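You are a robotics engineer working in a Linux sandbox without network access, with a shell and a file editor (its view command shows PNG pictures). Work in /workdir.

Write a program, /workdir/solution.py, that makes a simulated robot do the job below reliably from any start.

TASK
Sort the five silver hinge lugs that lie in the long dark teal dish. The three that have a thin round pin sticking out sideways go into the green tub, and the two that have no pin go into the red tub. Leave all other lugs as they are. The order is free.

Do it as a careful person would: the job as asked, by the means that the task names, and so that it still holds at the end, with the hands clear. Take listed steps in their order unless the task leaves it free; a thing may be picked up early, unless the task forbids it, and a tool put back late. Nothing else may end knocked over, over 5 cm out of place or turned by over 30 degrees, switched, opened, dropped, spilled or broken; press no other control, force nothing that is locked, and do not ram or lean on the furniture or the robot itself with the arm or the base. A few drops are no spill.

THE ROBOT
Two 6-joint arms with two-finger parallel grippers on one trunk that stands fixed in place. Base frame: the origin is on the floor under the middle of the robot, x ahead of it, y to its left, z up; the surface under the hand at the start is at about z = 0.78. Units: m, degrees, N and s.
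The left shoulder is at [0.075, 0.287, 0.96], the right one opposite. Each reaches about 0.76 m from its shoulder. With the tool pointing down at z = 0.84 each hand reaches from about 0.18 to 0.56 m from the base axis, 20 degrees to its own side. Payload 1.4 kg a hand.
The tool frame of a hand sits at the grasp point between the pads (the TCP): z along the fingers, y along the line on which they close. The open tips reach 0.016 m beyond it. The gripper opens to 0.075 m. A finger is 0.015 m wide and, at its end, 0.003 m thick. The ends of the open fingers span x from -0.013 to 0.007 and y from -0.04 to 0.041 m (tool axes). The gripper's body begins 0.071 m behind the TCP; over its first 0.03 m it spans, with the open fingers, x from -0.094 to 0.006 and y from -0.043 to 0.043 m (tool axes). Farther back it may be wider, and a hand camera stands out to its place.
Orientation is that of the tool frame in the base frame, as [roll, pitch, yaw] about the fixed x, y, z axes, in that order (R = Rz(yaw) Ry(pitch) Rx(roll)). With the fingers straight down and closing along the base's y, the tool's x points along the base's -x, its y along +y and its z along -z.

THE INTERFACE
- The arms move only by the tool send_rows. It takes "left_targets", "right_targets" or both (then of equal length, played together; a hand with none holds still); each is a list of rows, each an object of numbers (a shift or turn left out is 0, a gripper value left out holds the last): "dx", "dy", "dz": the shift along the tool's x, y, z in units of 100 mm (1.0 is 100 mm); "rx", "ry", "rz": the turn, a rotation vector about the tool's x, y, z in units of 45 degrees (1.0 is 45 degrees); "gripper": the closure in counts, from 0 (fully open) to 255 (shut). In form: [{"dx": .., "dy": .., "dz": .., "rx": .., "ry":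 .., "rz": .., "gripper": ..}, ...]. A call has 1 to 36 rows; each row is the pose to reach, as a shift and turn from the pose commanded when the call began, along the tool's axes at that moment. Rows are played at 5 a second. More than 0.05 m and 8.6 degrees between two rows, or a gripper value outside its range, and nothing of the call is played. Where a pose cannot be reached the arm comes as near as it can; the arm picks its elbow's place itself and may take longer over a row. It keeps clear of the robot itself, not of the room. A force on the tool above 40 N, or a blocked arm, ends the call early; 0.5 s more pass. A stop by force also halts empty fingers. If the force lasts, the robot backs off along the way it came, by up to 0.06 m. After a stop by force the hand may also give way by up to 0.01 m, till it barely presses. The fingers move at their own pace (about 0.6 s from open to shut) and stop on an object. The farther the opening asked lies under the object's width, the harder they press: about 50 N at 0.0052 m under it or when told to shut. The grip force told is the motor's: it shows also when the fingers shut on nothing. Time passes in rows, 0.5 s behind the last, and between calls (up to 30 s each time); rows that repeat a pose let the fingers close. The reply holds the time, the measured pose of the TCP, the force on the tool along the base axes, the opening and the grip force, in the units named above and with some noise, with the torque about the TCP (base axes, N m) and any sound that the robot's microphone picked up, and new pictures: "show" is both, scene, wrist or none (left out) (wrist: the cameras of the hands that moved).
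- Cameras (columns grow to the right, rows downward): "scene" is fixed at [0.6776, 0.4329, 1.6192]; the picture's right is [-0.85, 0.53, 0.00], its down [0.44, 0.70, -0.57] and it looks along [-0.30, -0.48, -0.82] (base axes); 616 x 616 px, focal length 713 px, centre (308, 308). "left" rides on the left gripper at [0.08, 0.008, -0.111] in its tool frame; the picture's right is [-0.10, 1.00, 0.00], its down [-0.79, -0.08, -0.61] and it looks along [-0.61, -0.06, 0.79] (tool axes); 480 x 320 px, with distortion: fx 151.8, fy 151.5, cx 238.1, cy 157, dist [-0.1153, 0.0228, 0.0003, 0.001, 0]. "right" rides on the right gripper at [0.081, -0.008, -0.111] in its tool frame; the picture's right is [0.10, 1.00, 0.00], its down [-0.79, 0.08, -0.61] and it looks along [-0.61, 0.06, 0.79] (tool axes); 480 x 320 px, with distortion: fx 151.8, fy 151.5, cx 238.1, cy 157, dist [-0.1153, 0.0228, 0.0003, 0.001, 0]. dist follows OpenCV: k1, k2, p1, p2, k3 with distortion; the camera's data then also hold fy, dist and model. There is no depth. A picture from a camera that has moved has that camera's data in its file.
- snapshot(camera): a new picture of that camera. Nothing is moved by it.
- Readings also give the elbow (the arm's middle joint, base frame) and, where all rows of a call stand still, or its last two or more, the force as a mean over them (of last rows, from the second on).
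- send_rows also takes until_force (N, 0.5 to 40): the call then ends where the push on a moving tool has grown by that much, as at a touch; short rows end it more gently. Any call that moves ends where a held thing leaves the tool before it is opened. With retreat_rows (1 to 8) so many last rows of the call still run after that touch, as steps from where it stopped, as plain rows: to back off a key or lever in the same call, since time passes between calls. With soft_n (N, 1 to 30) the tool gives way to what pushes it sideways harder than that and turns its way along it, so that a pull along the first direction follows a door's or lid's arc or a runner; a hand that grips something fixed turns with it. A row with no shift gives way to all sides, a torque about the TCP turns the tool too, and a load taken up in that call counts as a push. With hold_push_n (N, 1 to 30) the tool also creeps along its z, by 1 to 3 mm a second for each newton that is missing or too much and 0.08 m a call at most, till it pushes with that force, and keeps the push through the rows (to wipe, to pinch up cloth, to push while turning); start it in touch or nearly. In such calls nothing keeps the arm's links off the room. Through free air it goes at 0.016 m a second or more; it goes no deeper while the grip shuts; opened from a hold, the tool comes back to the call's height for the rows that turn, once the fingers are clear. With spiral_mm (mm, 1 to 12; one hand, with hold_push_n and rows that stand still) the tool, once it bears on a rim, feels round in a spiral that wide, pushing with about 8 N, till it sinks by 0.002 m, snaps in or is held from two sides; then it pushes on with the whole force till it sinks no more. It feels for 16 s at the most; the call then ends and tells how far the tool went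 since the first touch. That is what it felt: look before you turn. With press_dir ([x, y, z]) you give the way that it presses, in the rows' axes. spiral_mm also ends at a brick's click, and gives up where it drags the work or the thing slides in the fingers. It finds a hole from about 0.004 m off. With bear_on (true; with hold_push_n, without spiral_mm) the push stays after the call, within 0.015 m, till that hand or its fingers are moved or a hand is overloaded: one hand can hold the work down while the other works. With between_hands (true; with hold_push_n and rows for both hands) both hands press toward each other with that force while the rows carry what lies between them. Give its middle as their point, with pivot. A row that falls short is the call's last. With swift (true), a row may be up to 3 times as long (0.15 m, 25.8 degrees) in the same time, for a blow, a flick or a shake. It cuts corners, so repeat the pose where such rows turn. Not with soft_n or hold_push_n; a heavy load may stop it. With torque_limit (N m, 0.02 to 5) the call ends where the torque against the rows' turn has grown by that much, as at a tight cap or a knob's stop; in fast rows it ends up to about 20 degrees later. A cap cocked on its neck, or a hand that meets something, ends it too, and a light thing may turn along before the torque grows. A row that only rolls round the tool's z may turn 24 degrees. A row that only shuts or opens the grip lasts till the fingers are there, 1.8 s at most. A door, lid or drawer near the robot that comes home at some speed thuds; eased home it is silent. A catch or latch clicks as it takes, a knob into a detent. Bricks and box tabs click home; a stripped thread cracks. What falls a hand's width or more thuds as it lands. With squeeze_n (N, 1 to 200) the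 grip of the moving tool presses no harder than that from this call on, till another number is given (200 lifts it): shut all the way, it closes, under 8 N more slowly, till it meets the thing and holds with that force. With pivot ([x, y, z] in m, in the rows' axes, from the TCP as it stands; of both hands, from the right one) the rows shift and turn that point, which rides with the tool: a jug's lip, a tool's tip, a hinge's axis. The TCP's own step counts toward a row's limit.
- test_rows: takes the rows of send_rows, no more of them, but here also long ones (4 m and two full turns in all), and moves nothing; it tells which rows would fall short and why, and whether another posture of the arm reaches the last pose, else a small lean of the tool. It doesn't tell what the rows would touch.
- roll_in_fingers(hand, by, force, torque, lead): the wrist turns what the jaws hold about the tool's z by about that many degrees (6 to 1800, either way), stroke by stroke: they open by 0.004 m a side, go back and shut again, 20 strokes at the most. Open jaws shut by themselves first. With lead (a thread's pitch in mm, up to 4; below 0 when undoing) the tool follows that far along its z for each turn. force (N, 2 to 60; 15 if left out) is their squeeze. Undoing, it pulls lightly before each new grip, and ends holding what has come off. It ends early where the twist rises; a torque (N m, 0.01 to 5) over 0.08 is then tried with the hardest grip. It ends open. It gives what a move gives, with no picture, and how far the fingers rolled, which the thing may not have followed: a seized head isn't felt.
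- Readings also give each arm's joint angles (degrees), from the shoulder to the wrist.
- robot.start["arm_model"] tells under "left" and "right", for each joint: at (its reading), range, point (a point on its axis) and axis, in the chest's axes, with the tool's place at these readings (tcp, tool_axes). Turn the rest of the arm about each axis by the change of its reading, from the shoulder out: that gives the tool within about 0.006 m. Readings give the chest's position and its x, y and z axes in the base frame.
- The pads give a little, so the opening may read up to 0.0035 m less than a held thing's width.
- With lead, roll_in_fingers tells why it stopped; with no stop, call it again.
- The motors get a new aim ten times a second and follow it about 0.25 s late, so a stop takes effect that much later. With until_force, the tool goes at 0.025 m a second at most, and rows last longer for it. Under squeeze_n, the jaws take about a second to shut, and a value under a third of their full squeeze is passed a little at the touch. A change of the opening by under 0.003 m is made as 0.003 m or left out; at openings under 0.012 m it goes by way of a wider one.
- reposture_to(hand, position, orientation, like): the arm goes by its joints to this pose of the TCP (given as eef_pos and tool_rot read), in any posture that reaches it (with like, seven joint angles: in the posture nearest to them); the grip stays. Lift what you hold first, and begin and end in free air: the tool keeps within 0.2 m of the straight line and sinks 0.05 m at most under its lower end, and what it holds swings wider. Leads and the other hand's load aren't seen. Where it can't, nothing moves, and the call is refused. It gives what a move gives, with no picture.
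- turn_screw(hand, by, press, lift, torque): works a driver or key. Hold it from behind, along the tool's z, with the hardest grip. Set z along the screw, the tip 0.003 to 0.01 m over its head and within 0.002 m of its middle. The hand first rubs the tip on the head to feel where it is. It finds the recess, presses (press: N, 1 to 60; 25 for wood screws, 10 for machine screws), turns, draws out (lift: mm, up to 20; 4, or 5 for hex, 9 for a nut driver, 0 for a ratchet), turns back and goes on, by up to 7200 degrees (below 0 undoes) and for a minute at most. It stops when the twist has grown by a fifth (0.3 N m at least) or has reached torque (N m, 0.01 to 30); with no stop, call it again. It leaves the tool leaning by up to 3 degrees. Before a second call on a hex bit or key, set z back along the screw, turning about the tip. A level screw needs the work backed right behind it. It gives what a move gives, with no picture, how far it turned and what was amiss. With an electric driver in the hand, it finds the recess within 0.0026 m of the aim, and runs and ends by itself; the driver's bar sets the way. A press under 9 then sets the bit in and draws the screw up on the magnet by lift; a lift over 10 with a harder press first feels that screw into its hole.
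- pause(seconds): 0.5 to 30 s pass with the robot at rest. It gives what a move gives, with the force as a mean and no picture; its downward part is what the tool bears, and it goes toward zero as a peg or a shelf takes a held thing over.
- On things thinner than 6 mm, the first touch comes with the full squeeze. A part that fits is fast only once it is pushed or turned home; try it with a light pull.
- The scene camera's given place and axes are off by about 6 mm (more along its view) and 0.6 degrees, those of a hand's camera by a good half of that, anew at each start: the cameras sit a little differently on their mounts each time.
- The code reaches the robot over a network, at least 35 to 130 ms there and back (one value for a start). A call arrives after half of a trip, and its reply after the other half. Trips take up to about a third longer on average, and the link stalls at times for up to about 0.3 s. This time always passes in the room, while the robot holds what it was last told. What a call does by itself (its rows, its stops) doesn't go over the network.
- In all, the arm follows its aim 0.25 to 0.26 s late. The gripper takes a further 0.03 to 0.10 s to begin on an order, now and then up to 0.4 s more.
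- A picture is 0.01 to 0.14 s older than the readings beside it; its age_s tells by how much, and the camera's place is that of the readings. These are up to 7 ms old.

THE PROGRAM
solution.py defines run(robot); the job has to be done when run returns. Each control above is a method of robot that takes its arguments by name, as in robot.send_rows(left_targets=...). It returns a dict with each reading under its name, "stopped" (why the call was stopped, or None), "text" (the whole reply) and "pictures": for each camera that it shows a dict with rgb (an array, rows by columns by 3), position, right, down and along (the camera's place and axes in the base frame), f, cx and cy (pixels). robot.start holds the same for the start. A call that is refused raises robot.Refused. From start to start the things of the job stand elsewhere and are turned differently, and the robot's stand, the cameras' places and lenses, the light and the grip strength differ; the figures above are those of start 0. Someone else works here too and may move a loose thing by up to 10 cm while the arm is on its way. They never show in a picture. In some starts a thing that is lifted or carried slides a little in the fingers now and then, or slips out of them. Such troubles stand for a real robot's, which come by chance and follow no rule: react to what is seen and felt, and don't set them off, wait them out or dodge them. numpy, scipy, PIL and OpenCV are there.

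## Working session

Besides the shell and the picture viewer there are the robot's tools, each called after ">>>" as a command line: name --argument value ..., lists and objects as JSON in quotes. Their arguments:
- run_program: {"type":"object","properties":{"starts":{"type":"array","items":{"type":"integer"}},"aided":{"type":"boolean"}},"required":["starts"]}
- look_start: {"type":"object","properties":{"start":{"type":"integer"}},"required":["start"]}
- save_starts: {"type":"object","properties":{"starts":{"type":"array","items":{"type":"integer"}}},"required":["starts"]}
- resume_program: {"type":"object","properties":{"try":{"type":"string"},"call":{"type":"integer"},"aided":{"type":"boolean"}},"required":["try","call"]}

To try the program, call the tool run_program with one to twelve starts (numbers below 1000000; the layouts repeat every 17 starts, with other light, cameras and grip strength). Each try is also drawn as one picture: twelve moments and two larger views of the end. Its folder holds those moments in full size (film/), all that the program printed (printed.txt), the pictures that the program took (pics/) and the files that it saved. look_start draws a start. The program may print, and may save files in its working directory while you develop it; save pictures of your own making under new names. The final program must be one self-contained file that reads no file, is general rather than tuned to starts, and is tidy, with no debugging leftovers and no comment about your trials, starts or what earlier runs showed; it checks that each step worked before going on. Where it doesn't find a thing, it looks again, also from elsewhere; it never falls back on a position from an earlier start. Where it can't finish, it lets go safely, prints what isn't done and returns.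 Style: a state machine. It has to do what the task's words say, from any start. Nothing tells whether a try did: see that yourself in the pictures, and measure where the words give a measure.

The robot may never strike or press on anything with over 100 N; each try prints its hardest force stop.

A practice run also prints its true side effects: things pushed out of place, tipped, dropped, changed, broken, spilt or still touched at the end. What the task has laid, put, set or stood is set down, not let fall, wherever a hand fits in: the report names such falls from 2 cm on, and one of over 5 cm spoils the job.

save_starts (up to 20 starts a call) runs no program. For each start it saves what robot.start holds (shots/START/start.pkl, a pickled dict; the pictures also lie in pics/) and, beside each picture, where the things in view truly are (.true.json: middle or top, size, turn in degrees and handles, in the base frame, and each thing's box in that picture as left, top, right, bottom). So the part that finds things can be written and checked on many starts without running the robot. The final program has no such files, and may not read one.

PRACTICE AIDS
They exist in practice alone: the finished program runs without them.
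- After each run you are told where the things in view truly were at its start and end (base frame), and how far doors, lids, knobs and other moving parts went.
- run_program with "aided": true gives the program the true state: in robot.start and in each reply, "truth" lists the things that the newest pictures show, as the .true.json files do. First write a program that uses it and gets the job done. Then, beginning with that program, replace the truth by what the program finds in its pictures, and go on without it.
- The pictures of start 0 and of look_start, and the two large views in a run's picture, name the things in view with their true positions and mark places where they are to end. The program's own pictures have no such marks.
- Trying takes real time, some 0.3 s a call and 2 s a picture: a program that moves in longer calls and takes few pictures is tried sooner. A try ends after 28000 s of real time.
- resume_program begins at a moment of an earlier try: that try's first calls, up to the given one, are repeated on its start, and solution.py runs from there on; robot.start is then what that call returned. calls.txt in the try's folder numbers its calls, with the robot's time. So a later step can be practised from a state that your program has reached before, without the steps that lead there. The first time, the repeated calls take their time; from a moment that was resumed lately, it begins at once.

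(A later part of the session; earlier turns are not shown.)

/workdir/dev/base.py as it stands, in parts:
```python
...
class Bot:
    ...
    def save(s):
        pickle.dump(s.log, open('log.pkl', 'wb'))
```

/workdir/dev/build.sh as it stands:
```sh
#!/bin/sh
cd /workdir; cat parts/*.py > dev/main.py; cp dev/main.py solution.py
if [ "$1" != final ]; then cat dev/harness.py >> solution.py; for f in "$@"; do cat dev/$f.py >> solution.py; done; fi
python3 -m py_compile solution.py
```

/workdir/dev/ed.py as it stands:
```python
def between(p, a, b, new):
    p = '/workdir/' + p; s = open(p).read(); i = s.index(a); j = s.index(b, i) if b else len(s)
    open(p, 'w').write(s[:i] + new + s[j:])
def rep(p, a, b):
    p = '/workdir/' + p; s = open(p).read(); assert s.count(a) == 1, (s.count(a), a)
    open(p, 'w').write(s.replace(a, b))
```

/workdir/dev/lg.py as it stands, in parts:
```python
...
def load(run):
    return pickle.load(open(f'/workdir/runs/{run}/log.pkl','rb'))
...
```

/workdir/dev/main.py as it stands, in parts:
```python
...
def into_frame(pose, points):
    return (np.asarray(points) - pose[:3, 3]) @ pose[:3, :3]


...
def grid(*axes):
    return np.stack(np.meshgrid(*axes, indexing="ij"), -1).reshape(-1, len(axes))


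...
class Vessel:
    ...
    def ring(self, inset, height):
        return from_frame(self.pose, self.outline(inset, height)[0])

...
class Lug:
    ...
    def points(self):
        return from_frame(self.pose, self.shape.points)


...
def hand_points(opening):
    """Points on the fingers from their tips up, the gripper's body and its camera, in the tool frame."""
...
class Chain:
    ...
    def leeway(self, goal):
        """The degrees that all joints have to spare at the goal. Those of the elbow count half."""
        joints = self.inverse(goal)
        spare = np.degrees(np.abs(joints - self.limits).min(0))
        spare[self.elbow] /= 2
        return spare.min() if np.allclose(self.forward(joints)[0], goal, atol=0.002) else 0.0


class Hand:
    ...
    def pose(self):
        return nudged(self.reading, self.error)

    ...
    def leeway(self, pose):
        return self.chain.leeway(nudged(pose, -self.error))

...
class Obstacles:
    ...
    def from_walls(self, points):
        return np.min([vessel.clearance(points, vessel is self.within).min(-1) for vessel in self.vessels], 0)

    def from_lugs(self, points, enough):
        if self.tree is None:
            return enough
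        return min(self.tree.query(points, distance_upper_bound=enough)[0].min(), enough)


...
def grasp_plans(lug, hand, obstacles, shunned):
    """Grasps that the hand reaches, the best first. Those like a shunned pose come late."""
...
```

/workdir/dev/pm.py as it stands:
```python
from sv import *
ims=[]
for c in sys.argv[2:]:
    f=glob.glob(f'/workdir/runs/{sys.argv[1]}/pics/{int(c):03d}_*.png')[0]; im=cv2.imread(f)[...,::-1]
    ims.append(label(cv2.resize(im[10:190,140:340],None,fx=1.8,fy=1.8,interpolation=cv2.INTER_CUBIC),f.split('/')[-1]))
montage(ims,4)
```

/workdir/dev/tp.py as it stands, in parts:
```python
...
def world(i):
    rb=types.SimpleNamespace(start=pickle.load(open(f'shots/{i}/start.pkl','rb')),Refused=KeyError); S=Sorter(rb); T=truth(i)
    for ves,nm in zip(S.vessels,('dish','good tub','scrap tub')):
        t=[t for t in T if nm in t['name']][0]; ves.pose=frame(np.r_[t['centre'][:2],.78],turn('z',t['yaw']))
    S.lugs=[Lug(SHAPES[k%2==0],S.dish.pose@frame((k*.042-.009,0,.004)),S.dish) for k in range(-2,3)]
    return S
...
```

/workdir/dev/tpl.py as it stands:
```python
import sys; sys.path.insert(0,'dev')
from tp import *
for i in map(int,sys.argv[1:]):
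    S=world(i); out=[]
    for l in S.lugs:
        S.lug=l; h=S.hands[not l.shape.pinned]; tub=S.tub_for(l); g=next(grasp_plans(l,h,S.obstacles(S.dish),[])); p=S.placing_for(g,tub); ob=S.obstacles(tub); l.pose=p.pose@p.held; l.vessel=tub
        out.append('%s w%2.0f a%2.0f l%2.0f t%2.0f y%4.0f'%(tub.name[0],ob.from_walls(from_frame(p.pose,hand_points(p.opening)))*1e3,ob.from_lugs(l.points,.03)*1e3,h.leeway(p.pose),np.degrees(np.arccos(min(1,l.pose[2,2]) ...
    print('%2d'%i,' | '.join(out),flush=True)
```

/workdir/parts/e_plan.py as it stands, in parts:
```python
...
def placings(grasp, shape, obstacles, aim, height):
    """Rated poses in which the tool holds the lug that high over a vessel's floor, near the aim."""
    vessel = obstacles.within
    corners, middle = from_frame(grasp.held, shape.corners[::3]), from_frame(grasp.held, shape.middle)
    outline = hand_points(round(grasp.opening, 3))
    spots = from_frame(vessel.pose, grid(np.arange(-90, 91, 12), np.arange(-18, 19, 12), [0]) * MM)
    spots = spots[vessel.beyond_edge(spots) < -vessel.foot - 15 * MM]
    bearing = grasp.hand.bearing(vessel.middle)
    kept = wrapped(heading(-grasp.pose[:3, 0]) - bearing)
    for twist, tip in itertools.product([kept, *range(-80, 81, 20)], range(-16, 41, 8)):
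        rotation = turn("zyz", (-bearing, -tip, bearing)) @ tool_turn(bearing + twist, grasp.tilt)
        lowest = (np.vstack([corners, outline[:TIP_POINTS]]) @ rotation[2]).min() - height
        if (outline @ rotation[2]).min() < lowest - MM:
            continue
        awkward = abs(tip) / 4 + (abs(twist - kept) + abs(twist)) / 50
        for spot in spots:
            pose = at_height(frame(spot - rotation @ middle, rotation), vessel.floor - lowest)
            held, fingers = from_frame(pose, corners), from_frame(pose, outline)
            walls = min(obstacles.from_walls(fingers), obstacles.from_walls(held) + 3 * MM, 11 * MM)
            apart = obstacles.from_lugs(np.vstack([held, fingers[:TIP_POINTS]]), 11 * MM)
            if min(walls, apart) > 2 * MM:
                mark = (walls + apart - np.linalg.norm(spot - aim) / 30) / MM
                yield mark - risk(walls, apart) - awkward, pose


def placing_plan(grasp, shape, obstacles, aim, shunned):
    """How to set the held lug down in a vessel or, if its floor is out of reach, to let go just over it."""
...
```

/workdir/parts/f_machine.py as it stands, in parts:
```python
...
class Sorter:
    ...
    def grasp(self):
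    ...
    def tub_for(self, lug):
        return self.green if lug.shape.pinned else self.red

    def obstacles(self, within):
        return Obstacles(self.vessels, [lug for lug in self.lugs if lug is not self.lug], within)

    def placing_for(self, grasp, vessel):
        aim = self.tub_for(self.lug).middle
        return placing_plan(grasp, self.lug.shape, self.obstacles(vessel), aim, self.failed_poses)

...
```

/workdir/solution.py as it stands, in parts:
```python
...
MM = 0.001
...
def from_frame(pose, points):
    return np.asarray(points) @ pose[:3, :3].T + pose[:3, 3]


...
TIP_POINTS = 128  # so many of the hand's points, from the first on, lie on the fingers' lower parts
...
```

```bash
cd /workdir && cat parts/c_lug.py parts/d_hand.py
```

```text
# -------------------------------------------------------------------------------------------- lugs

def arc(radius, first=0, last=330, count=12):
    angles = np.radians(np.linspace(first, last, count))
    return radius * np.column_stack([np.cos(angles), np.sin(angles)])


def prism(outline, low, high, placing=np.eye(4)):
    """The faces, as (corners, outward normal), of a convex prism that is given in millimetres."""
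    foot, top = (from_frame(placing, np.column_stack([outline, np.full(len(outline), z)])) * MM
                 for z in (low, high))
    sides = [np.array([foot[k], foot[k - 1], top[k - 1], top[k]]) for k in range(len(outline))]
    middle = (foot + top).mean(0) / 2
    faces = []
    for corners in [foot, top] + sides:
        normal = unit(np.cross(corners[1] - corners[0], corners[2] - corners[1]))
        faces.append((corners, normal * np.sign(normal @ (corners[0] - middle))))
    return faces


class LugShape:
    """A block on the origin with a stud on top, a flat tongue along x and perhaps a pin along -y."""
    block_middle = np.array([0, 0, 5.5]) * MM

    def __init__(self, pinned):
        self.pinned = pinned
        block = prism([(-5, -5.5), (5, -5.5), (5, 5.5), (-5, 5.5)], 0, 11)
        tongue = prism([(5, -5.5), *(arc(5.5, -90, 90, 7) + (17.5, 0)), (5, 5.5)], 0, 3.2)
        parts = [(block, np.zeros(3)), (tongue, (1, 0, 0)), (prism(arc(1.7), 11, 15.5), UP)]
        if pinned:
            parts.append((prism(arc(2), 5.5, 15.5, frame((0, 0, 7), turn("x", 90))), (0, -1, 0)))
        self.points = self.surface([faces for faces, _ in parts])
        holes = prism(arc(2.1) + (17.5, 0), 0, 3.2)[:2]
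        rows = [(corners, normal, side, 1) for faces, side in parts for corners, normal in faces]
        rows += [(corners, normal, (1, 0, 0), 0) for corners, normal in holes]
        self.normals, self.sides, self.metal = (np.array([row[k] for row in rows]) for k in (1, 2, 3))
        self.corners = np.vstack([row[0] for row in rows])
        self.first_corner = np.cumsum([0] + [len(row[0]) for row in rows])
        self.middle = self.points.mean(0)
        self.attitudes = self.resting_attitudes()

    @staticmethod
    def surface(parts):
        axes = np.arange(-5, 24), np.arange(-15.5, 6), np.arange(17)
        points = grid(*axes) * MM
        solid = np.any([np.all([(points - corners[0]) @ normal < 0.01 * MM
                                for corners, normal in faces], 0) for faces in parts], 0)
        solid = solid.reshape([len(axis) for axis in axes])
        return points[(solid & ~ndimage.binary_erosion(solid)).ravel()]

    def resting_attitudes(self):
        """The rotations in which the lug can lie on a level floor."""
        planes = ConvexHull(self.corners - np.array([3.4, -self.pinned, 4.8]) * MM).equations
        downs = []
        for plane in sorted(planes, key=lambda p: -p[3]):
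            foot = -plane[3] * plane[:3]
            stable = (planes[:, :3] @ foot + planes[:, 3]).max() < 0.05 * MM
            if stable and all(plane[:3] @ down < np.cos(np.radians(12)) for down in downs):
                downs.append(plane[:3])
        return [Rotation.align_vectors([-UP], [down])[0].as_matrix() for down in downs]

    def lying(self, spot, rotation):
        """The pose in which the lug has its middle over the spot and its lowest point as high."""
        position = spot - rotation @ self.middle
        position[2] = spot[2] - (self.corners @ rotation[2]).min()
        return frame(position, rotation)

    def draw(self, pose, eye, origin, size):
        """The lug's shine from the eye, cast onto a level map with cells of a millimetre.

        The metal mirrors the room, so a face is bright where it throws the view up to the ceiling.
        """
        sight = unit(into_frame(pose, eye) - self.middle)
        facing = self.normals @ sight
        rise = (2 * facing[:, None] * self.normals - sight) @ pose[2, :3]
        shine = 255 * np.clip((rise - 0.2) / 0.4, 0, 1) * self.metal
        rays = from_frame(pose, self.corners) - eye
        cast = eye + rays * ((origin[2] - eye[2]) / rays[:, 2:])
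        cells = np.rint(((cast - origin)[:, 1::-1] / MM + 0.5) * 4 - 0.5).astype(np.int32)
        canvas = np.zeros((4 * size, 4 * size), np.uint8)
        for k in np.argsort(self.sides @ sight, kind="stable"):
            if facing[k] > 0:
                cv2.fillConvexPoly(canvas, cells[self.first_corner[k]:self.first_corner[k + 1]], shine[k])
        canvas = cv2.erode(canvas, None)  # the edges are rounded and dark
        return cv2.resize(canvas, (size, size), interpolation=cv2.INTER_AREA).astype(np.float32) / 255


SHAPES = (LugShape(pinned=False), LugShape(pinned=True))


@dataclass(eq=False)
class Lug:
    shape: LugShape
    pose: np.ndarray
    vessel: Vessel | None  # None on the bare table
    gain: float = 0.0  # how much shine it accounts for, in square millimetres
    match: float = 0.0  # the correlation of its drawing with the pictures
    pin_evidence: float = 0.0  # how much more shine it accounts for with a pin than without
    failures: int = 0

    @property
    def middle(self):
        return from_frame(self.pose, self.shape.middle)

    @property
    def points(self):
        return from_frame(self.pose, self.shape.points)


class ShineMap:
    """What gleams on a vessel's floor or on the table, as seen from above, for each of some views."""
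    window = 65
    slack = 12

    def __init__(self, views, masks, vessel, centre, reach):
        self.vessel = vessel
        z = vessel.floor if vessel else TABLE_Z
        self.plane = level_plane(centre, reach + 0.1, z, MM)
        self.eyes = [view.eye for view in views]
        self.blurs = [0.63 * np.linalg.norm(view.eye - centre) / view.focal[0] / MM for view in views]
        layers = [self.rectify(view, mask) for view, mask in zip(views, masks)]
        self.shine, self.seen = (np.array(layer, np.float32) for layer in zip(*layers))

    def rectify(self, view, mask):
        pixels = view.project(self.plane)
        white = np.clip(sample(view.rgb.min(2), pixels, cv2.INTER_CUBIC), 0, 255)
        seen = sample(mask.astype(np.float32), pixels) > 0.99
        white[~seen] = np.median(white[seen]) if seen.any() else 0
        ground = cv2.medianBlur(white.astype(np.uint8), 35).astype(np.float32)
        return np.clip((white - ground - 10) / np.maximum(0.7 * (220 - ground), 40), 0, 1) * seen, seen

    def cells_round(self, point):
        i, j = np.rint((point - self.plane[0, 0])[:2] / MM).astype(int) - self.window // 2
        return np.s_[:, i:i + self.window, j:j + self.window]

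    def drawings(self, shape, pose, cells):
        origin = self.plane[cells[1:]][0, 0]
        return np.minimum([1.3 * cv2.GaussianBlur(shape.draw(pose, eye, origin, self.window), (0, 0), blur)
                           for eye, blur in zip(self.eyes, self.blurs)], 1)

    def lacks(self, lug):
        """Whether the lug's place is in view, but dull."""
        cells = self.cells_round(lug.middle)
        drawings = self.drawings(lug.shape, lug.pose, cells) * self.seen[cells]
        return (drawings * (drawings - 8 * self.shine[cells])).sum() > 20

    def guesses(self, spot):
        """The best place near the spot for each shape, attitude and heading, likeliest first."""
        cells = self.cells_round(spot)
        border = [(0, 0)] + [(self.slack, self.slack)] * 2
        shine, seen = (np.pad(layer[cells], border, "edge") for layer in (self.shine, self.seen))
        found = []
        for shape in SHAPES:
            for attitude, yaw in itertools.product(shape.attitudes, range(0, 360, 15)):
                rotation = turn("z", yaw) @ attitude
                drawings = self.drawings(shape, shape.lying(spot, rotation), cells)
                gain = sum(2 * correlate(s, d) - correlate(v, d * d)
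                           for s, v, d in zip(shine, seen, drawings))
                shift = np.array(np.unravel_index(gain.argmax(), gain.shape)) - self.slack
                found.append((gain.max(), shape, shape.lying(spot + np.append(shift, 0) * MM, rotation)))
        return [guess[1:] for guess in sorted(found, key=lambda guess: -guess[0])]

    def refine(self, shape, pose):
        """The lug that fits best near a pose. Leaning and lying above the floor count against it."""
        middle = from_frame(pose, shape.middle)
        spot = np.append(middle[:2], from_frame(pose, shape.corners)[:, 2].min())
        cells = self.cells_round(spot)
        shine, seen = self.shine[cells], self.seen[cells]
        stride = np.array([0.5 * MM, 0.5 * MM, 0.5 * MM, 0.06, 0.06, 0.05])
        cost = np.array([0, 0, 0.8, 0.8, 0.8, 0])

        def posed(step):
            step = step * stride
            return shape.lying(spot + step[:3], turn_by(step[3:]) @ pose[:3, :3])

        def misfit(step):
            return np.append((self.drawings(shape, posed(step), cells) - shine) * seen, step * cost)

        step = np.zeros(6)
        rest = misfit(step)
        for _ in range(8):
            slopes = np.array([misfit(step + e) - misfit(step - e) for e in np.eye(6)]) / 2
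            change = np.clip(np.linalg.solve(slopes @ slopes.T + 0.2 * np.eye(6), slopes @ rest), -4, 4)
            trial = misfit(step - change)
            if trial @ trial > rest @ rest - 0.1:
                break
            step, rest = step - change, trial
        drawings = self.drawings(shape, posed(step), cells) * seen
        near = shine * ndimage.maximum_filter(drawings > 0.2, (1, 7, 7))
        match = (drawings * near).sum() / np.sqrt((drawings ** 2).sum() * (near ** 2).sum() + 1)
        return Lug(shape, posed(step), self.vessel, ((shine ** 2).sum() - rest @ rest) / len(shine), match)

    def best_lug(self, spot):
        """The lug that best accounts for the gleam near a spot."""
        fits = []
        for _ in range(2):
            fits += [self.refine(*guess) for guess in self.guesses(spot)[:8]]
            best = max(fits, key=lambda fit: fit.gain)
            way = (best.middle - spot) * (1, 1, 0)
            if np.linalg.norm(way) < 5 * MM and best.match > 0.9:
                break
            spot = spot + way
        return best

    def without(self, lugs):
        """A copy of the map in which the places of the lugs are blank."""
        rest = copy.copy(self)
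        rest.seen = self.seen.copy()
        for lug in lugs:
            cells = self.cells_round(lug.middle)
            covered = self.drawings(lug.shape, lug.pose, cells) > 0.2
            rest.seen[cells] *= ~ndimage.maximum_filter(covered, (1, 5, 5))
        rest.shine = self.shine * rest.seen
        return rest

    def judged(self, lug, neighbours):
        """The lug with its pin weighed up. The neighbours' bodies are left out, lest one pass for a pin."""
        own = self.without(replace(other, shape=SHAPES[False]) for other in neighbours if other is not lug)
        plain, pinned = (own.refine(shape, lug.pose) for shape in SHAPES)
        pin_evidence = pinned.gain - plain.gain
        return replace(pinned if pin_evidence > 0 else plain, pin_evidence=pin_evidence)

    def lugs(self, region):
        """Account for the gleams in a region of the map one by one, the strongest first."""
        found = []
        for _ in range(12):
            rest = self.without(found)
            shine = rest.shine.sum(0) / np.maximum(rest.seen.sum(0), 1)
            strength = cv2.GaussianBlur(shine, (0, 0), 7) * region
            if strength.max() < 0.08:
                break
            spot = self.plane[np.unravel_index(strength.argmax(), strength.shape)]
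            region = region & (np.linalg.norm(self.plane - spot, axis=2) > 10 * MM)
            lug = rest.best_lug(spot)
            around = rest.without([lug]).shine[self.cells_round(lug.middle)]
            # On the table, a gleam among many others belongs to some other thing.
            alone = self.vessel or (around ** 2).mean(0).sum() < lug.gain / 2
            if lug.gain > 25 and lug.match > 0.75 and alone:
                found.append(lug)
        return [self.judged(lug, found) for lug in found]


def vessel_map(vessel, views):
    mouth = vessel.ring(vessel.mouth + MM, vessel.height)
    masks = [view.clear & view.covered_by(mouth) for view in views]
    return ShineMap(views, masks, vessel, vessel.middle, vessel.length / 2)


def table_map(vessels, views, centre, reach):
    hulls = [np.vstack([vessel.ring(-MM, vessel.height), vessel.ring(vessel.foot - 5 * MM, 0)])
             for vessel in vessels]
    masks = [view.clear & ~np.any([view.covered_by(hull) for hull in hulls], 0) for view in views]
    return ShineMap(views, masks, None, centre, reach)


# ------------------------------------------------------------------------------------------- hands

class Setback(Exception):
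    """A step did not work out; the message tells what was seen or felt."""


TRAVEL_Z = TABLE_Z + 0.105  # the tool's height when it moves over the vessels
LAST_LOOK = 22 * MM  # how far above its goal the hand takes its last picture
WIDE_OPEN = 0.075
# Sections of a finger in the tool frame: z, the x of its sloping back, and its thickness in front.
FINGER = np.array([(16, -6, 3), (-10, -35, 7), (-50, -79, 24), (-71, -94, 25)]) * MM
FINGER_FRONT = 7 * MM
FINGER_CORNER = np.array([FINGER_FRONT, 0, FINGER[0, 0]])
TIP_POINTS = 128  # so many of the hand's points, from the first on, lie on the fingers' lower parts


def finger_section(z, opening, side):
    back, thickness = (np.interp(-z, -FINGER[:, 0], FINGER[:, k]) for k in (1, 2))
    xs = np.linspace(FINGER_FRONT, back, 4)
    ys = opening / 2 + np.append(np.zeros(4), np.linspace(thickness, max(thickness / 2, 3 * MM), 4))
    return np.column_stack([np.tile(xs, 2), side * ys, np.full(8, z)])


@functools.cache
def hand_points(opening):
    """Points on the fingers from their tips up, the gripper's body and its camera, in the tool frame."""
    fingers = [finger_section(z, opening, side)
               for z in np.linspace(FINGER[0, 0], FINGER[-1, 0], 25) for side in (-1, 1)]
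    body = grid(np.linspace(-0.094, 0.006, 6), np.linspace(-0.045, 0.045, 5), [-0.071])
    camera = grid(*[np.linspace(-0.02, 0.02, 3)] * 3) + (0.08, 0, -0.111)
    return np.vstack(fingers + [body, camera])


def finger_outlines(opening):
    """The fingers' edges as the hand's camera sees them: points, tangents and outward directions."""
    edges = []
    for side in (-1, 1):
        for points, outward in FINGER_EDGES:
            points = (np.array(points) * MM + (0, opening / 2, 0)) * (1, side, 1)
            outward = np.tile(np.multiply(outward, (1, side, 1)), (len(points), 1))
            edges.append((points, unit(np.gradient(points, axis=0)), outward))
    return [np.vstack(column) for column in zip(*edges)]


FINGER_EDGES = [
    (np.linspace((7, 3.3, 11), (7, 6.7, -8), 5), (0, 1, 0)),
    (np.linspace((7, 9.1, -16), (7, 21.7, -46), 6), (0, 1, 0)),
    (np.linspace((-8, 0, 11), (-33.3, 0, -25), 8), (0, -1, 0)),
    (np.linspace((7, 0.8, 14.2), (7, 1.2, 14.2), 3), (0, 0, 1)),
]


class Chain:
    """The kinematics of an arm."""
    elbow = 2
    least_bend = 26  # a straighter arm takes its own friction for a great force
    waist_shoulder_wrist = [0, 1, 3]

    def __init__(self, model, chest):
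        self.moving = np.linalg.norm(model["axis"], axis=1) > 0.5
        self.home = np.radians(model["at"])[self.moving]
        self.limits = np.radians(np.array(model["range"])[self.moving] + (2, -2)).T
        self.limits[0, self.elbow] = np.radians(self.least_bend)
        self.pivots = from_frame(chest, model["point"])[self.moving]
        self.axes = unit(np.array(model["axis"])[self.moving]) @ chest[:3, :3].T
        axes = Rotation.from_matrix(np.transpose(model["tool_axes"])).as_matrix()
        self.tool = chest @ frame(model["tcp"], axes)

    def forward(self, joints):
        """The tool's pose, and the step that it makes for each radian of each joint."""
        pose, axes, pivots = np.eye(4), [], []
        for axis, pivot, angle in zip(self.axes, self.pivots, joints - self.home):
            axes.append(pose[:3, :3] @ axis)
            pivots.append(from_frame(pose, pivot))
            rotation = turn_by(axis * angle)
            pose = pose @ frame(pivot - rotation @ pivot, rotation)
        pose = pose @ self.tool
        return pose, np.hstack([np.cross(axes, pose[:3, 3] - pivots), axes])

    def inverse(self, goal):
        """The joint angles that come nearest to the goal. Its position counts more than its rotation."""
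        low, high = self.limits
        joints = (low + high) / 2
        for weights in np.repeat([(1, 0.2), (1, 0.04)], 3, axis=1):
            for _ in range(20):
                pose, steps = self.forward(joints)
                miss, slopes = step_between(pose, goal) * weights, steps * weights
                slopes *= np.where(slopes @ miss > 0, joints < high, joints > low)[:, None]
                damping = 0.05 * np.linalg.norm(miss) + 1e-5
                change = np.linalg.solve(slopes @ slopes.T + damping * np.eye(6), slopes @ miss)
                size = np.abs(change).max()
                joints = np.clip(joints + change / max(1, 2 * size), low, high)
                if size < 0.002:
                    break
        return joints

    def leeway(self, goal):
        """The degrees that all joints have to spare at the goal. Those of the elbow count half."""
        joints = self.inverse(goal)
        spare = np.degrees(np.abs(joints - self.limits).min(0))
        spare[self.elbow] /= 2
        return spare.min() if np.allclose(self.forward(joints)[0], goal, atol=0.002) else 0.0


class Hand:
    """An arm with its gripper and camera. Its poses are true ones, as far as pictures have told."""

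    def __init__(self, robot, side):
        self.robot, self.side, self.reply = robot, side, robot.start
        chest = frame(robot.start["chest position"], np.transpose(robot.start["chest axes"]))
        self.chain = Chain(robot.start["arm_model"][side], chest)
        self.shoulder = self.chain.pivots[0]
        self.home = self.commanded = self.reading
        self.error = np.zeros(6)  # the step from the read pose of the tool to the true one
        self.mount = np.linalg.inv(self.reading) @ camera_pose(robot.start["pictures"][side])
        self.calibrated = False
        self.first_view = self.view_of(robot.start)

    @property
    def reading(self):
        return frame(self.reply[f"{self.side}_eef_pos"], turn("xyz", self.reply[f"{self.side}_tool_rot"]))

    @property
    def pose(self):
        return nudged(self.reading, self.error)

    @property
    def lag(self):
        return self.reading[2, 3] - self.commanded[2, 3]

    @property
    def joints(self):
        return np.radians(self.reply[f"{self.side}_joint angles"])[self.chain.moving]

    @property
    def opening(self):
        return self.reply[f"{self.side}_width"]

    @property
    def holds(self):
        return 1.2 * MM < self.opening < 32 * MM and self.reply[f"{self.side}_finger_force"] > 5

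    def bearing(self, point):
        return heading(point - self.shoulder)

    def above(self, pose, z):
        """The pose with the fingertips straight above. It tilts as it rises, which spares the arm's reach."""
        rise, axis = z - pose[2, 3], turn("z", self.bearing(pose[:3, 3]))[:, 1]
        return nudged(pose, rise * np.append(UP, -axis), from_frame(pose, FINGER_CORNER))

    def leeway(self, pose):
        return self.chain.leeway(nudged(pose, -self.error))

    def attainable(self, reading):
        return self.chain.forward(self.chain.inverse(reading))[0]

    def play(self, poses, opening=None):
        """Command a series of poses, as the motors count them."""
        for first in range(0, len(poses), 36):
            batch, rows = poses[first:first + 36], []
            for pose in batch:
                change = np.linalg.inv(self.commanded) @ pose
                values = np.append(change[:3, 3] / 0.1, np.degrees(turn_vector(change[:3, :3])) / 45)
                rows.append(dict(zip(("dx", "dy", "dz", "rx", "ry", "rz"), values.tolist())))
            if opening is not None:
                rows[0]["gripper"] = float(np.clip(255 * (1 - opening / WIDE_OPEN), 0, 255))
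            self.reply = self.robot.send_rows(**{f"{self.side}_targets": rows})
            self.commanded, stopped = batch[-1], self.reply["stopped"]
            if stopped or "out of reach" in self.reply["text"]:
                self.reply = self.robot.pause(seconds=1)
                self.commanded = self.reading
            if stopped:
                raise Setback(stopped)

    def grip(self, opening):
        self.play([self.commanded], opening)

    def travel(self, goal, opening=None):
        """Go to the goal in a straight line, turning the way that the joints would, and settle."""
        start, end = self.commanded, self.attainable(nudged(goal, -self.error))
        first, last = self.joints, self.chain.inverse(end)
        shares = np.linspace(0, 1, 21)
        turns = Rotation.from_matrix([start[:3, :3]] + [
            self.chain.forward(first + s * (last - first))[0][:3, :3] for s in shares[1:]])
        if np.degrees((turns[0].inv() * turns).magnitude().max()) < 80:
            shares, turns = shares[[0, -1]], turns[[0, -1]]
        rate = np.degrees((turns[:-1].inv() * turns[1:]).magnitude() / np.diff(shares)).max()
        way = end[:3, 3] - start[:3, 3]
        count = int(max(np.linalg.norm(way) / (25 * MM), rate / 7.5)) + 1
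        path = Slerp(shares, turns)
        self.play([frame(start[:3, 3] + s * way, path(s).as_matrix())
                   for s in [*np.linspace(0, 1, count + 1)[1:], 1]], opening)

    def glide(self, step, stride):
        """Add a step to the commanded pose, which keeps up the lead that friction needs."""
        step = step_between(self.commanded, self.attainable(nudged(self.commanded, step)))
        count = int(max(np.linalg.norm(step[:3]) / stride, np.linalg.norm(step[3:]) / 0.1)) + 1
        self.play([nudged(self.commanded, step * k / count) for k in range(1, count + 1)])

    def glide_to(self, goal):
        self.glide(step_between(self.pose, goal), 12 * MM)

    def descend(self, goal):
        """Go from the travelling height to just above the goal. A short step first takes up the friction."""
        self.glide_to(self.above(goal, TRAVEL_Z - 15 * MM))
        self.glide_to(shifted(goal, UP * LAST_LOOK))

    def edge(self, way):
        """Shift the fingertips a little, by only three joints, so that a sticking one does little harm."""
        steps = self.chain.forward(self.joints)[1][self.chain.waist_shoulder_wrist]
        at_tips = steps[:, :3] + np.cross(steps[:, 3:], self.reading[:3, :3] @ FINGER_CORNER)
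        self.glide(np.linalg.solve(at_tips.T, way) @ steps, 5 * MM)

    def way_down(self, goal):
        """The way that is left from the fingertips to their place in the goal pose, but never upward."""
        way = from_frame(goal, FINGER_CORNER) - from_frame(self.pose, FINGER_CORNER)
        return way - UP * max(way[2], 0)

    def ease_down(self, goal, tolerance):
        """Work the fingertips down to a near goal, keeping them straight over it, unless they are blocked."""
        usual_lag = self.lag
        for height, tries in ((13 * MM, 6), (5 * MM, 2), (0, 3)):
            stage = shifted(goal, UP * height)
            for _ in range(tries):
                way = self.way_down(stage)
                if np.linalg.norm(way[:2]) < tolerance and way[2] > -0.8 * MM - height / 3:
                    break
                if self.lag > usual_lag + 9 * MM:
                    return
                self.edge(np.clip(way, -8 * MM, 8 * MM))

    def rise(self, z):
        """Go straight up till the tool is at least about that high."""
        for _ in range(2):
            if self.pose[2, 3] < z - 5 * MM:
                self.glide_to(self.above(self.pose, z))

    def view_of(self, reply):
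        view = View(reply["pictures"][self.side], self.mount)
        hidden = view.covered_by(grid([-0.094, 0.01], np.linspace(-0.065, 0.065, 5), [-0.062, -0.13]))
        for side, k in itertools.product((-1, 1), range(len(FINGER) - 1)):
            sections = [finger_section(z, self.opening, side) for z in FINGER[k:k + 2, 0]]
            hidden |= view.covered_by(np.vstack(sections))
        view.clear = ~ndimage.binary_dilation(hidden, iterations=2)
        view.pose = self.pose @ self.mount
        return view

    def look(self):
        return self.view_of(self.robot.snapshot(camera=self.side))

    def correct(self, view, true, seen):
        """Set the poses of the view and the hand right, from the pose in which a known thing is seen."""
        view.pose = true @ np.linalg.inv(seen) @ view.pose
        self.error = step_between(self.reading, view.pose @ np.linalg.inv(self.mount))

    def calibrate(self):
        """Find how the camera sits on the hand from the outline of the open fingers."""
        view = self.look()
        view.pose = self.mount
        image = cv2.GaussianBlur(view.rgb, (0, 0), 0.7).max(2)
        points, tangents, outward = finger_outlines(self.opening)
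        across, _ = view.across(points, tangents, outward)
        trials = grid(*[np.arange(-10, 11) * MM] * 3)
        pixels = view.project(points - trials[:, None])
        contrast = np.log((sample(image, pixels + across) + 12) / (sample(image, pixels - across) + 12))
        step = np.append(trials[np.clip(contrast, 0, 0.3).sum(1).argmax()], np.zeros(3))
        offsets = np.arange(-3, 3.01, 0.125)
        for _ in range(2):
            pixels = view.project(points, nudged(self.mount, step))
            strength = np.maximum(view.brightening(pixels, across, offsets), 0)

            def shifts(trial):
                return ((view.project(points, nudged(self.mount, trial)) - pixels) * across).sum(1)

            step, agree = fit_to_profiles(shifts, offsets, strength, step, np.repeat([8 * MM, 0.008], 3))
        if agree.mean() > 0.7:
            self.mount, self.calibrated = nudged(self.mount, step), True
```

```bash
cd /workdir/dev && python3 pm.py 015_start100 213 215 217 220 223 225; cat tp.py; cat smoke.py
```

```text
import sys,pickle,time,types; sys.path.insert(0,'dev')
from main import *; from tr import truth
np.set_printoptions(suppress=True,precision=3,linewidth=200)
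ang = lambda p: Rotation.from_matrix(p[:3, :3] @ FINGERS_DOWN).as_euler('yxz', degrees=True).round(0)+0
def world(i):
    rb=types.SimpleNamespace(start=pickle.load(open(f'shots/{i}/start.pkl','rb')),Refused=KeyError); S=Sorter(rb); T=truth(i)
    for ves,nm in zip(S.vessels,('dish','good tub','scrap tub')):
        t=[t for t in T if nm in t['name']][0]; ves.pose=frame(np.r_[t['centre'][:2],.78],turn('z',t['yaw']))
    S.lugs=[Lug(SHAPES[k%2==0],S.dish.pose@frame((k*.042-.009,0,.004)),S.dish) for k in range(-2,3)]
    return S
def views(S,ves,spots):
    t=time.time(); m=spots.mean(0); h=S.nearest_hands(m)[0]
    return [(((p@h.mount)[:3,3]-m).round(2).tolist(),ang(p)[::2].tolist()) for p in itertools.islice(viewing_poses(h,spots,ves,S.obstacles(ves)),2)],round(time.time()-t,1)
if __name__=='__main__':
  for i in map(int,sys.argv[2:]):
    S=world(i)
    if 'v' in sys.argv[1]:
        for v in S.vessels: print(i,v.name,v.middle,views(S,v,v.ring(v.foot+.005,.01)[::6]))
        for l in S.lugs[::2]: print(i,'lug',views(S,S.dish,spots_round(l.middle,.012)))
    if 'p' in sys.argv[1]:
      for l in S.lugs:
        S.lug=l; t=time.time(); h=S.hands[not l.shape.pinned]; ob=S.obstacles(S.dish); tub=S.tub_for(l); g=next(grasp_plans(l,h,ob,[]),None); t1=time.time()
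        if g is None: print(i,l.pose[:3,3],'none'); continue
        p=S.placing_for(g,tub); cl=lambda g:round(S.obstacles(S.landmark(g.pose[:3,3])).from_walls(from_frame(g.pose,hand_points(g.opening)))*1e3,1)
        print(i,l.pose[:2,3],ang(g.pose),((from_frame(g.pose,FINGER_CORNER)-l.pose[:3,3])*1e3).round(1),round(g.opening,4),cl(g),'lw',round(h.leeway(g.pose)),'->',*((ang(p.pose),into_frame(tub.pose,p.pose[:3,3])[:2],cl(p),'lw',round(h.leeway(p.pose)),'tip',round(np.degrees(np.arccos(min(1,(p.pose@p.held)[2,2]))))) if p else [None]),'t',round(t1-t,1),round(time.time()-t1,1))
        if p: l.pose=p.pose@p.held; l.vessel=tub
from sv import *
seen=set()
for d in surveys('011_start26'):
    k=(d['vessel'],len(d['views'])>1)
    if k in seen: continue
    seen.add(k); m=vessel_map(d['ves'],views(d)) if d['ves'] else table_map(d['V'],views(d),d['middle'],.11)
    reg=d['ves'].beyond_edge(m.plane)<-.01 if d['ves'] else level_distance(m.plane,[d['middle']])<.1
    print(k,[(l.shape.pinned,round(l.pin_evidence),round(float(l.match),2)) for l in m.lugs(reg)] if k[1] else m.lacks(Lug(SHAPES[d['lug'][0]],d['lug'][1],d['ves'])))
```

View /workdir/dev/z.png

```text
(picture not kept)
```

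```bash
cd /workdir && export OMP_NUM_THREADS=1 OPENBLAS_NUM_THREADS=1 && dev/build.sh final && (python3 dev/tpl.py 0 1 2 3 4 5 6 7 8 > /tmp/a.txt & python3 dev/tpl.py 9 10 11 12 13 14 15 16 > /tmp/b.txt; wait; cat /tmp/a.txt /tmp/b.txt)
```

```text
 0 g w12 a30 l22 t 0 y  -2 | r w12 a30 l17 t 0 y   0 | g w12 a16 l29 t 0 y   0 | r w12 a14 l15 t 0 y  77 | g w10 a 5 l16 t 0 y -15
 1 g w12 a30 l21 t 0 y  -2 | r w12 a30 l23 t 0 y   0 | g w12 a15 l28 t 0 y   0 | r w12 a13 l15 t 0 y -43 | g w10 a 8 l18 t 0 y   0
 2 g w11 a30 l17 t 0 y  -2 | r w 7 a30 l16 t 8 y   4 | g w 5 a12 l20 t 0 y   0 | r w 7 a20 l12 t 8 y   4 | g w12 a 6 l 8 t 0 y -17
 3 g w12 a30 l27 t 0 y  -2 | r w12 a30 l23 t 0 y   0 | g w12 a11 l20 t 0 y -38 | r w12 a11 l20 t 0 y -25 | g w 7 a11 l25 t 0 y  22
 4 g w12 a30 l28 t 0 y  -2 | r w12 a30 l12 t 0 y   7 | g w12 a13 l21 t 0 y  28 | r w 8 a11 l 6 t 0 y   0 | g w13 a16 l20 t16 y   0
 5 g w12 a30 l16 t 0 y  -2 | r w16 a30 l13 t 8 y  20 | g w12 a14 l25 t 0 y   0 | r w 9 a12 l 6 t 0 y  20 | g w 9 a10 l11 t 0 y   0
 6 g w12 a30 l32 t 0 y  -2 | r w12 a30 l32 t 0 y   0 | g w11 a14 l26 t 0 y   0 | r w12 a13 l28 t 0 y   0 | g w11 a16 l32 t 8 y   0
 7 g w12 a30 l36 t 0 y  -2 | r w12 a30 l22 t 0 y   0 | g w12 a14 l31 t 0 y -34 | r w12 a10 l20 t 0 y  29 | g w12 a18 l32 t 8 y  25
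 8 g w12 a30 l26 t 0 y  -2 | r w12 a30 l25 t 0 y   0 | g w12 a10 l22 t 0 y -17 | r w12 a10 l24 t 0 y  36 | g w 7 a14 l22 t 0 y   0
 9 g w12 a30 l16 t 0 y  -2 | r w 9 a30 l 8 t 8 y  26 | g w12 a14 l12 t 0 y   0 | r w 4 a 2 l10 t16 y -54 | g w 5 a15 l10 t 0 y -14
10 g w12 a30 l35 t 0 y  -2 | r w12 a30 l30 t 0 y   0 | g w11 a10 l34 t 0 y  10 | r w12 a13 l29 t 0 y   0 | g w10 a16 l25 t16 y  29
11 g w12 a30 l21 t 0 y  -2 | r w12 a30 l22 t 0 y   0 | g w12 a15 l27 t 0 y   0 | r w12 a13 l20 t 0 y   0 | g w10 a 7 l17 t 0 y   0
12 g w11 a30 l24 t 0 y  -2 | r w12 a30 l22 t 0 y   0 | g w12 a15 l31 t 0 y   0 | r w12 a11 l17 t 0 y   0 | g w 8 a11 l16 t 0 y -40
13 g w12 a30 l11 t 0 y -25 | r w12 a30 l18 t 0 y   0 | g w 4 a14 l11 t16 y-104 | r w12 a25 l27 t 0 y   0 | g w 5 a 2 l 8 t 8 y -65
14 g w11 a30 l21 t 0 y  -2 | r w12 a30 l26 t 0 y   0 | g w12 a16 l22 t 0 y -60 | r w12 a14 l20 t 0 y   0 | g w10 a 9 l19 t 0 y  20
15 g w12 a30 l28 t 0 y  -2 | r w12 a30 l23 t 0 y   0 | g w11 a13 l17 t 0 y  66 | r w12 a15 l20 t 0 y  79 | g w12 a 9 l25 t 0 y   6
16 g w12 a30 l20 t 0 y  -2 | r w12 a30 l31 t 0 y   0 | g w12 a11 l23 t 0 y   0 | r w11 a11 l30 t 0 y  37 | g w11 a13 l17 t 8 y   0
```

```bash
cd /workdir && export OMP_NUM_THREADS=1 OPENBLAS_NUM_THREADS=1 && cp -r parts dev/parts_v12 && cp solution.py dev/final_v2.py && python3 - <<'E'
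import sys; sys.path.insert(0,'dev')
from ed import *
rep('parts/f_machine.py','''        aim = self.tub_for(self.lug).middle
        return placing_plan(''','''        """A tub is filled from its nearer end on. In the dish, the lug goes toward that end, too."""
        tub = self.tub_for(self.lug)
        ends = from_frame(tub.pose, [(-tub.length / 2, 0, 0), (tub.length / 2, 0, 0)])
        aim = min(ends, key=lambda end: np.linalg.norm(end - grasp.hand.shoulder))
        return placing_plan(''')
rep('parts/e_plan.py','''fingers[:TIP_POINTS]]), 11 * MM)''','''fingers[:TIP_POINTS]]), 16 * MM)''')
rep('parts/e_plan.py','''mark = (walls + apart - np''','''mark = (walls + 0.8 * apart - np''')
E
dev/build.sh final && (python3 dev/tpl.py 0 1 2 3 4 5 6 7 8 > /tmp/a.txt & python3 dev/tpl.py 9 10 11 12 13 14 15 16 > /tmp/b.txt; wait; cat /tmp/a.txt /tmp/b.txt)
```

```text
 0 g w12 a30 l30 t 0 y  -2 | r w12 a30 l22 t 0 y   0 | g w12 a17 l22 t 0 y -15 | r w12 a20 l15 t 0 y   0 | g w12 a 6 l17 t 0 y   0
 1 g w12 a30 l28 t 0 y  -2 | r w12 a30 l26 t 0 y   0 | g w12 a17 l22 t 0 y -23 | r w12 a21 l21 t 0 y   0 | g w10 a 8 l18 t 0 y   0
 2 g w12 a30 l18 t 0 y  -2 | r w 7 a30 l16 t 8 y   4 | g w12 a16 l10 t 0 y   0 | r w 7 a20 l12 t 8 y   4 | g w 4 a 9 l14 t 0 y -77
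 3 g w12 a30 l29 t 0 y  -2 | r w12 a30 l26 t 0 y   0 | g w12 a20 l20 t 0 y   0 | r w12 a21 l22 t 0 y   0 | g w 7 a 7 l25 t 0 y  22
 4 g w12 a30 l31 t 0 y  -2 | r w12 a30 l12 t 0 y   7 | g w12 a16 l26 t 0 y -12 | r w 8 a11 l 6 t 0 y   0 | g w12 a 6 l21 t 0 y  28
 5 g w12 a30 l25 t 0 y  -2 | r w16 a30 l13 t 8 y  20 | g w12 a18 l15 t 0 y -26 | r w 9 a12 l 6 t 0 y  20 | g w12 a 7 l10 t 0 y  14
 6 g w12 a30 l35 t 0 y  -2 | r w12 a30 l36 t 0 y   0 | g w12 a17 l31 t 0 y -22 | r w12 a25 l30 t 0 y   0 | g w12 a 5 l26 t 0 y  18
 7 g w11 a30 l35 t 0 y  -2 | r w12 a30 l24 t 0 y   0 | g w12 a18 l35 t 0 y -14 | r w12 a21 l19 t 0 y   0 | g w12 a 7 l31 t 0 y  26
 8 g w12 a30 l27 t 0 y   3 | r w12 a30 l26 t 0 y   0 | g w12 a30 l24 t 0 y   0 | r w12 a21 l24 t 0 y   0 | g w 7 a15 l20 t 0 y   0
 9 g w12 a30 l17 t 0 y  -2 | r w 9 a30 l 8 t 8 y  26 | g w12 a20 l16 t 0 y   0 | r w 4 a 2 l10 t16 y -54 | g w 7 a 6 l 9 t 0 y -14
10 g w12 a30 l36 t 0 y  -2 | r w12 a30 l31 t 0 y   0 | g w12 a20 l35 t 0 y   0 | r w12 a20 l30 t 0 y   0 | g w15 a 5 l26 t16 y   0
11 g w12 a30 l27 t 0 y  -2 | r w12 a30 l23 t 0 y   0 | g w12 a17 l22 t 0 y -24 | r w12 a20 l22 t 0 y   0 | g w10 a 8 l17 t 0 y   0
12 g w11 a30 l30 t 0 y  -2 | r w12 a30 l25 t 0 y   0 | g w12 a18 l24 t 0 y -20 | r w12 a22 l20 t 0 y   0 | g w12 a 8 l19 t 0 y   0
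13 g w12 a30 l11 t 0 y -25 | r w12 a30 l27 t 0 y   0 | g w 5 a 3 l14 t 0 y -65 | r w12 a25 l18 t 0 y   0 | g w 8 a16 l13 t 0 y -25
14 g w12 a30 l26 t 0 y  -2 | r w12 a30 l30 t 0 y   0 | g w12 a20 l17 t 0 y   0 | r w12 a26 l23 t 0 y   0 | g w10 a 5 l19 t 0 y  20
15 g w12 a30 l28 t 0 y  -2 | r w12 a30 l28 t 0 y   0 | g w12 a20 l28 t 0 y   0 | r w12 a20 l21 t 0 y   0 | g w 7 a 6 l23 t 0 y -14
16 g w12 a30 l20 t 0 y  -2 | r w12 a30 l32 t 0 y   0 | g w12 a20 l21 t 0 y   0 | r w12 a21 l29 t 0 y   0 | g w11 a 7 l17 t 8 y   0
```

```bash
cd /workdir && export OMP_NUM_THREADS=1 OPENBLAS_NUM_THREADS=1 && cat > dev/tpl.py <<'E'
import sys; sys.path.insert(0,'dev')
from tp import *
ims=[]
for i in map(int,sys.argv[2:]):
    S=world(i); out=[]; im=np.full((2*130,170,3),255,np.uint8)
    for k,l in enumerate(S.lugs):
        S.lug=l; h=S.hands[not l.shape.pinned]; tub=S.tub_for(l); g=next(grasp_plans(l,h,S.obstacles(S.dish),[])); p=S.placing_for(g,tub); ob=S.obstacles(tub); l.pose=p.pose@p.held; l.vessel=tub
        out.append('%s w%2.0f a%2.0f l%2.0f t%2.0f'%(tub.name[0],ob.from_walls(from_frame(p.pose,hand_points(p.opening)))*1e3,ob.from_lugs(l.points,.03)*1e3,h.leeway(p.pose),np.degrees(np.arccos(min(1,l.pose[2,2])))))
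        def dr(P,c):
            q=np.rint(into_frame(tub.pose,P)[:,:2]*1e3+(85,65+130*(tub is S.red))).astype(int); im[q[:,1].clip(0,259),q[:,0].clip(0,169)]=c
        dr(tub.ring(tub.foot,0),0); dr(tub.ring(tub.mouth,0),0); dr(l.points,[(255,0,0),(255,0,0),(0,160,0),(0,160,0),(0,0,255)][k]); dr(from_frame(p.pose,hand_points(p.opening)[:64]),0)
    ims.append(im); print('%2d'%i,' | '.join(out),flush=True)
np.save(f'/tmp/{sys.argv[1]}.npy',ims)
E
cat > dev/tpl.sh <<'E'
cd /workdir; export OMP_NUM_THREADS=1 OPENBLAS_NUM_THREADS=1
dev/build.sh final && (python3 dev/tpl.py a 0 1 2 3 4 5 6 7 8 > /tmp/a.txt & python3 dev/tpl.py b 9 10 11 12 13 14 15 16 > /tmp/b.txt; wait; cat /tmp/a.txt /tmp/b.txt)
python3 -c "
import numpy as np,cv2
a,b=np.load('/tmp/a.npy'),np.load('/tmp/b.npy'); cv2.imwrite('dev/z.png',np.vstack([np.hstack(list(a)),np.hstack(list(b)+[b[0]*0])]))"
E
chmod +x dev/tpl.sh; dev/tpl.sh >/dev/null
```

```text
(no output)
```

View /workdir/dev/z.png

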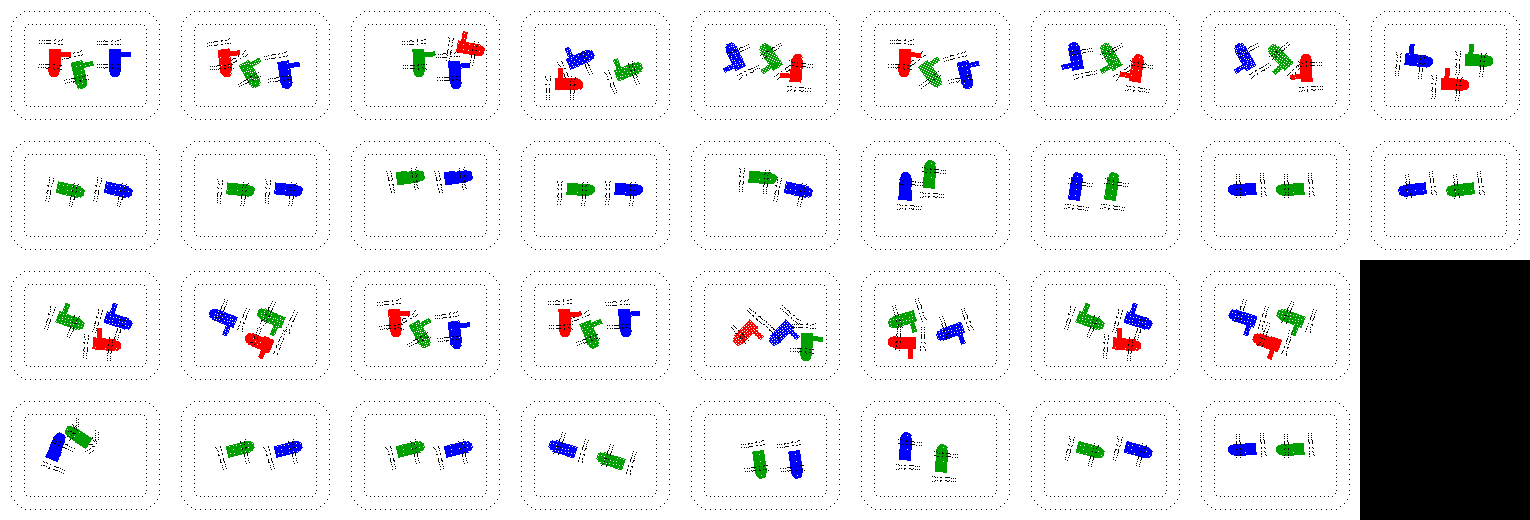

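```bash
cd /workdir && python3 - <<'E'
import sys; sys.path.insert(0,'dev')
from ed import *
rep('parts/e_plan.py','''fingers[:TIP_POINTS]]), 16 * MM)''','''fingers[:TIP_POINTS]]), 11 * MM)''')
rep('parts/e_plan.py','''mark = (walls + 0.8 * apart - np.linalg.norm(spot - aim) / 30)''','''mark = (walls + apart - np.linalg.norm(spot - aim) / 12)''')
rep('parts/e_plan.py','''grid(np.arange(-90, 91, 12), np.arange(-18, 19, 12), [0])''','''grid(np.arange(-88, 89, 8), np.arange(-20, 21, 8), [0])''')
rep('parts/e_plan.py','''shape.corners[::3]''','''shape.points[::11]''')
E
time dev/tpl.sh
```

```text
 0 g w11 a30 l31 t 0 | r w11 a30 l21 t 0 | g w12 a11 l26 t 0 | r w12 a12 l16 t 0 | g w12 a11 l18 t 0
 1 g w12 a30 l29 t 0 | r w12 a30 l25 t 0 | g w12 a12 l23 t 0 | r w11 a14 l20 t 0 | g w11 a12 l16 t 0
 2 g w11 a30 l21 t 0 | r w 3 a30 l 6 t 0 | g w12 a11 l14 t 0 | r w 8 a13 l 9 t 8 | g w10 a 2 l16 t 0
 3 g w12 a30 l28 t 0 | r w12 a30 l24 t 0 | g w12 a12 l22 t 0 | r w12 a13 l23 t 0 | g w 5 a10 l25 t 0
 4 g w12 a30 l31 t 0 | r w12 a30 l13 t 0 | g w12 a11 l27 t 0 | r w11 a12 l 7 t 0 | g w11 a10 l18 t 0
 5 g w12 a30 l25 t 0 | r w15 a30 l14 t 8 | g w12 a10 l19 t 0 | r w12 a12 l 7 t 0 | g w 9 a11 l10 t 0
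 6 g w12 a30 l36 t 0 | r w11 a30 l36 t 0 | g w12 a13 l32 t 0 | r w12 a13 l32 t 0 | g w11 a13 l26 t 0
 7 g w12 a30 l35 t 0 | r w12 a30 l25 t 0 | g w12 a11 l35 t 0 | r w12 a13 l21 t 0 | g w10 a 7 l29 t 0
 8 g w12 a30 l26 t 0 | r w12 a30 l26 t 0 | g w12 a21 l24 t 0 | r w12 a11 l28 t 0 | g w11 a 6 l21 t 0
 9 g w12 a30 l16 t 0 | r w14 a30 l 7 t 8 | g w12 a13 l16 t 0 | r w 4 a12 l 6 t16 | g w11 a10 l 9 t 0
10 g w12 a30 l37 t 0 | r w12 a30 l31 t 0 | g w12 a13 l35 t 0 | r w12 a12 l30 t 0 | g w 9 a 8 l32 t 8
11 g w12 a30 l29 t 0 | r w12 a30 l21 t 0 | g w12 a12 l22 t 0 | r w11 a13 l24 t 0 | g w11 a11 l16 t 0
12 g w12 a30 l31 t 0 | r w12 a30 l25 t 0 | g w12 a11 l25 t 0 | r w12 a12 l20 t 0 | g w12 a11 l18 t 0
13 g w12 a30 l10 t 0 | r w12 a30 l27 t 0 | g w 7 a 5 l 8 t 0 | r w12 a12 l22 t 0 | g w 8 a10 l16 t 0
14 g w12 a30 l24 t 0 | r w12 a30 l30 t 0 | g w12 a10 l19 t 0 | r w12 a14 l25 t 0 | g w16 a 5 l18 t 8
15 g w12 a30 l28 t 0 | r w11 a30 l26 t 0 | g w11 a10 l24 t 0 | r w12 a14 l22 t 0 | g w13 a12 l23 t 8
16 g w12 a30 l21 t 0 | r w12 a30 l34 t 0 | g w12 a13 l23 t 0 | r w11 a11 l30 t 0 | g w10 a10 l19 t 0
real	3m29.374s
user	6m28.985s
sys	0m0.156s
```

```bash
cd /workdir && cp dev/parts_v12/*.py parts/ && dev/build.sh final && cmp solution.py dev/final_v2.py && echo same && export OMP_NUM_THREADS=1 OPENBLAS_NUM_THREADS=1 && python3 dev/smoke.py
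```

```text
same
(0, True) [(True, 21, 0.98), (False, -11, 0.98), (False, -12, 0.98), (True, 21, 0.97), (True, 23, 0.95)]
(1, True) []
(2, True) []
(0, False) False
(None, True) [(True, 10, 0.9)]
(None, False) False
```

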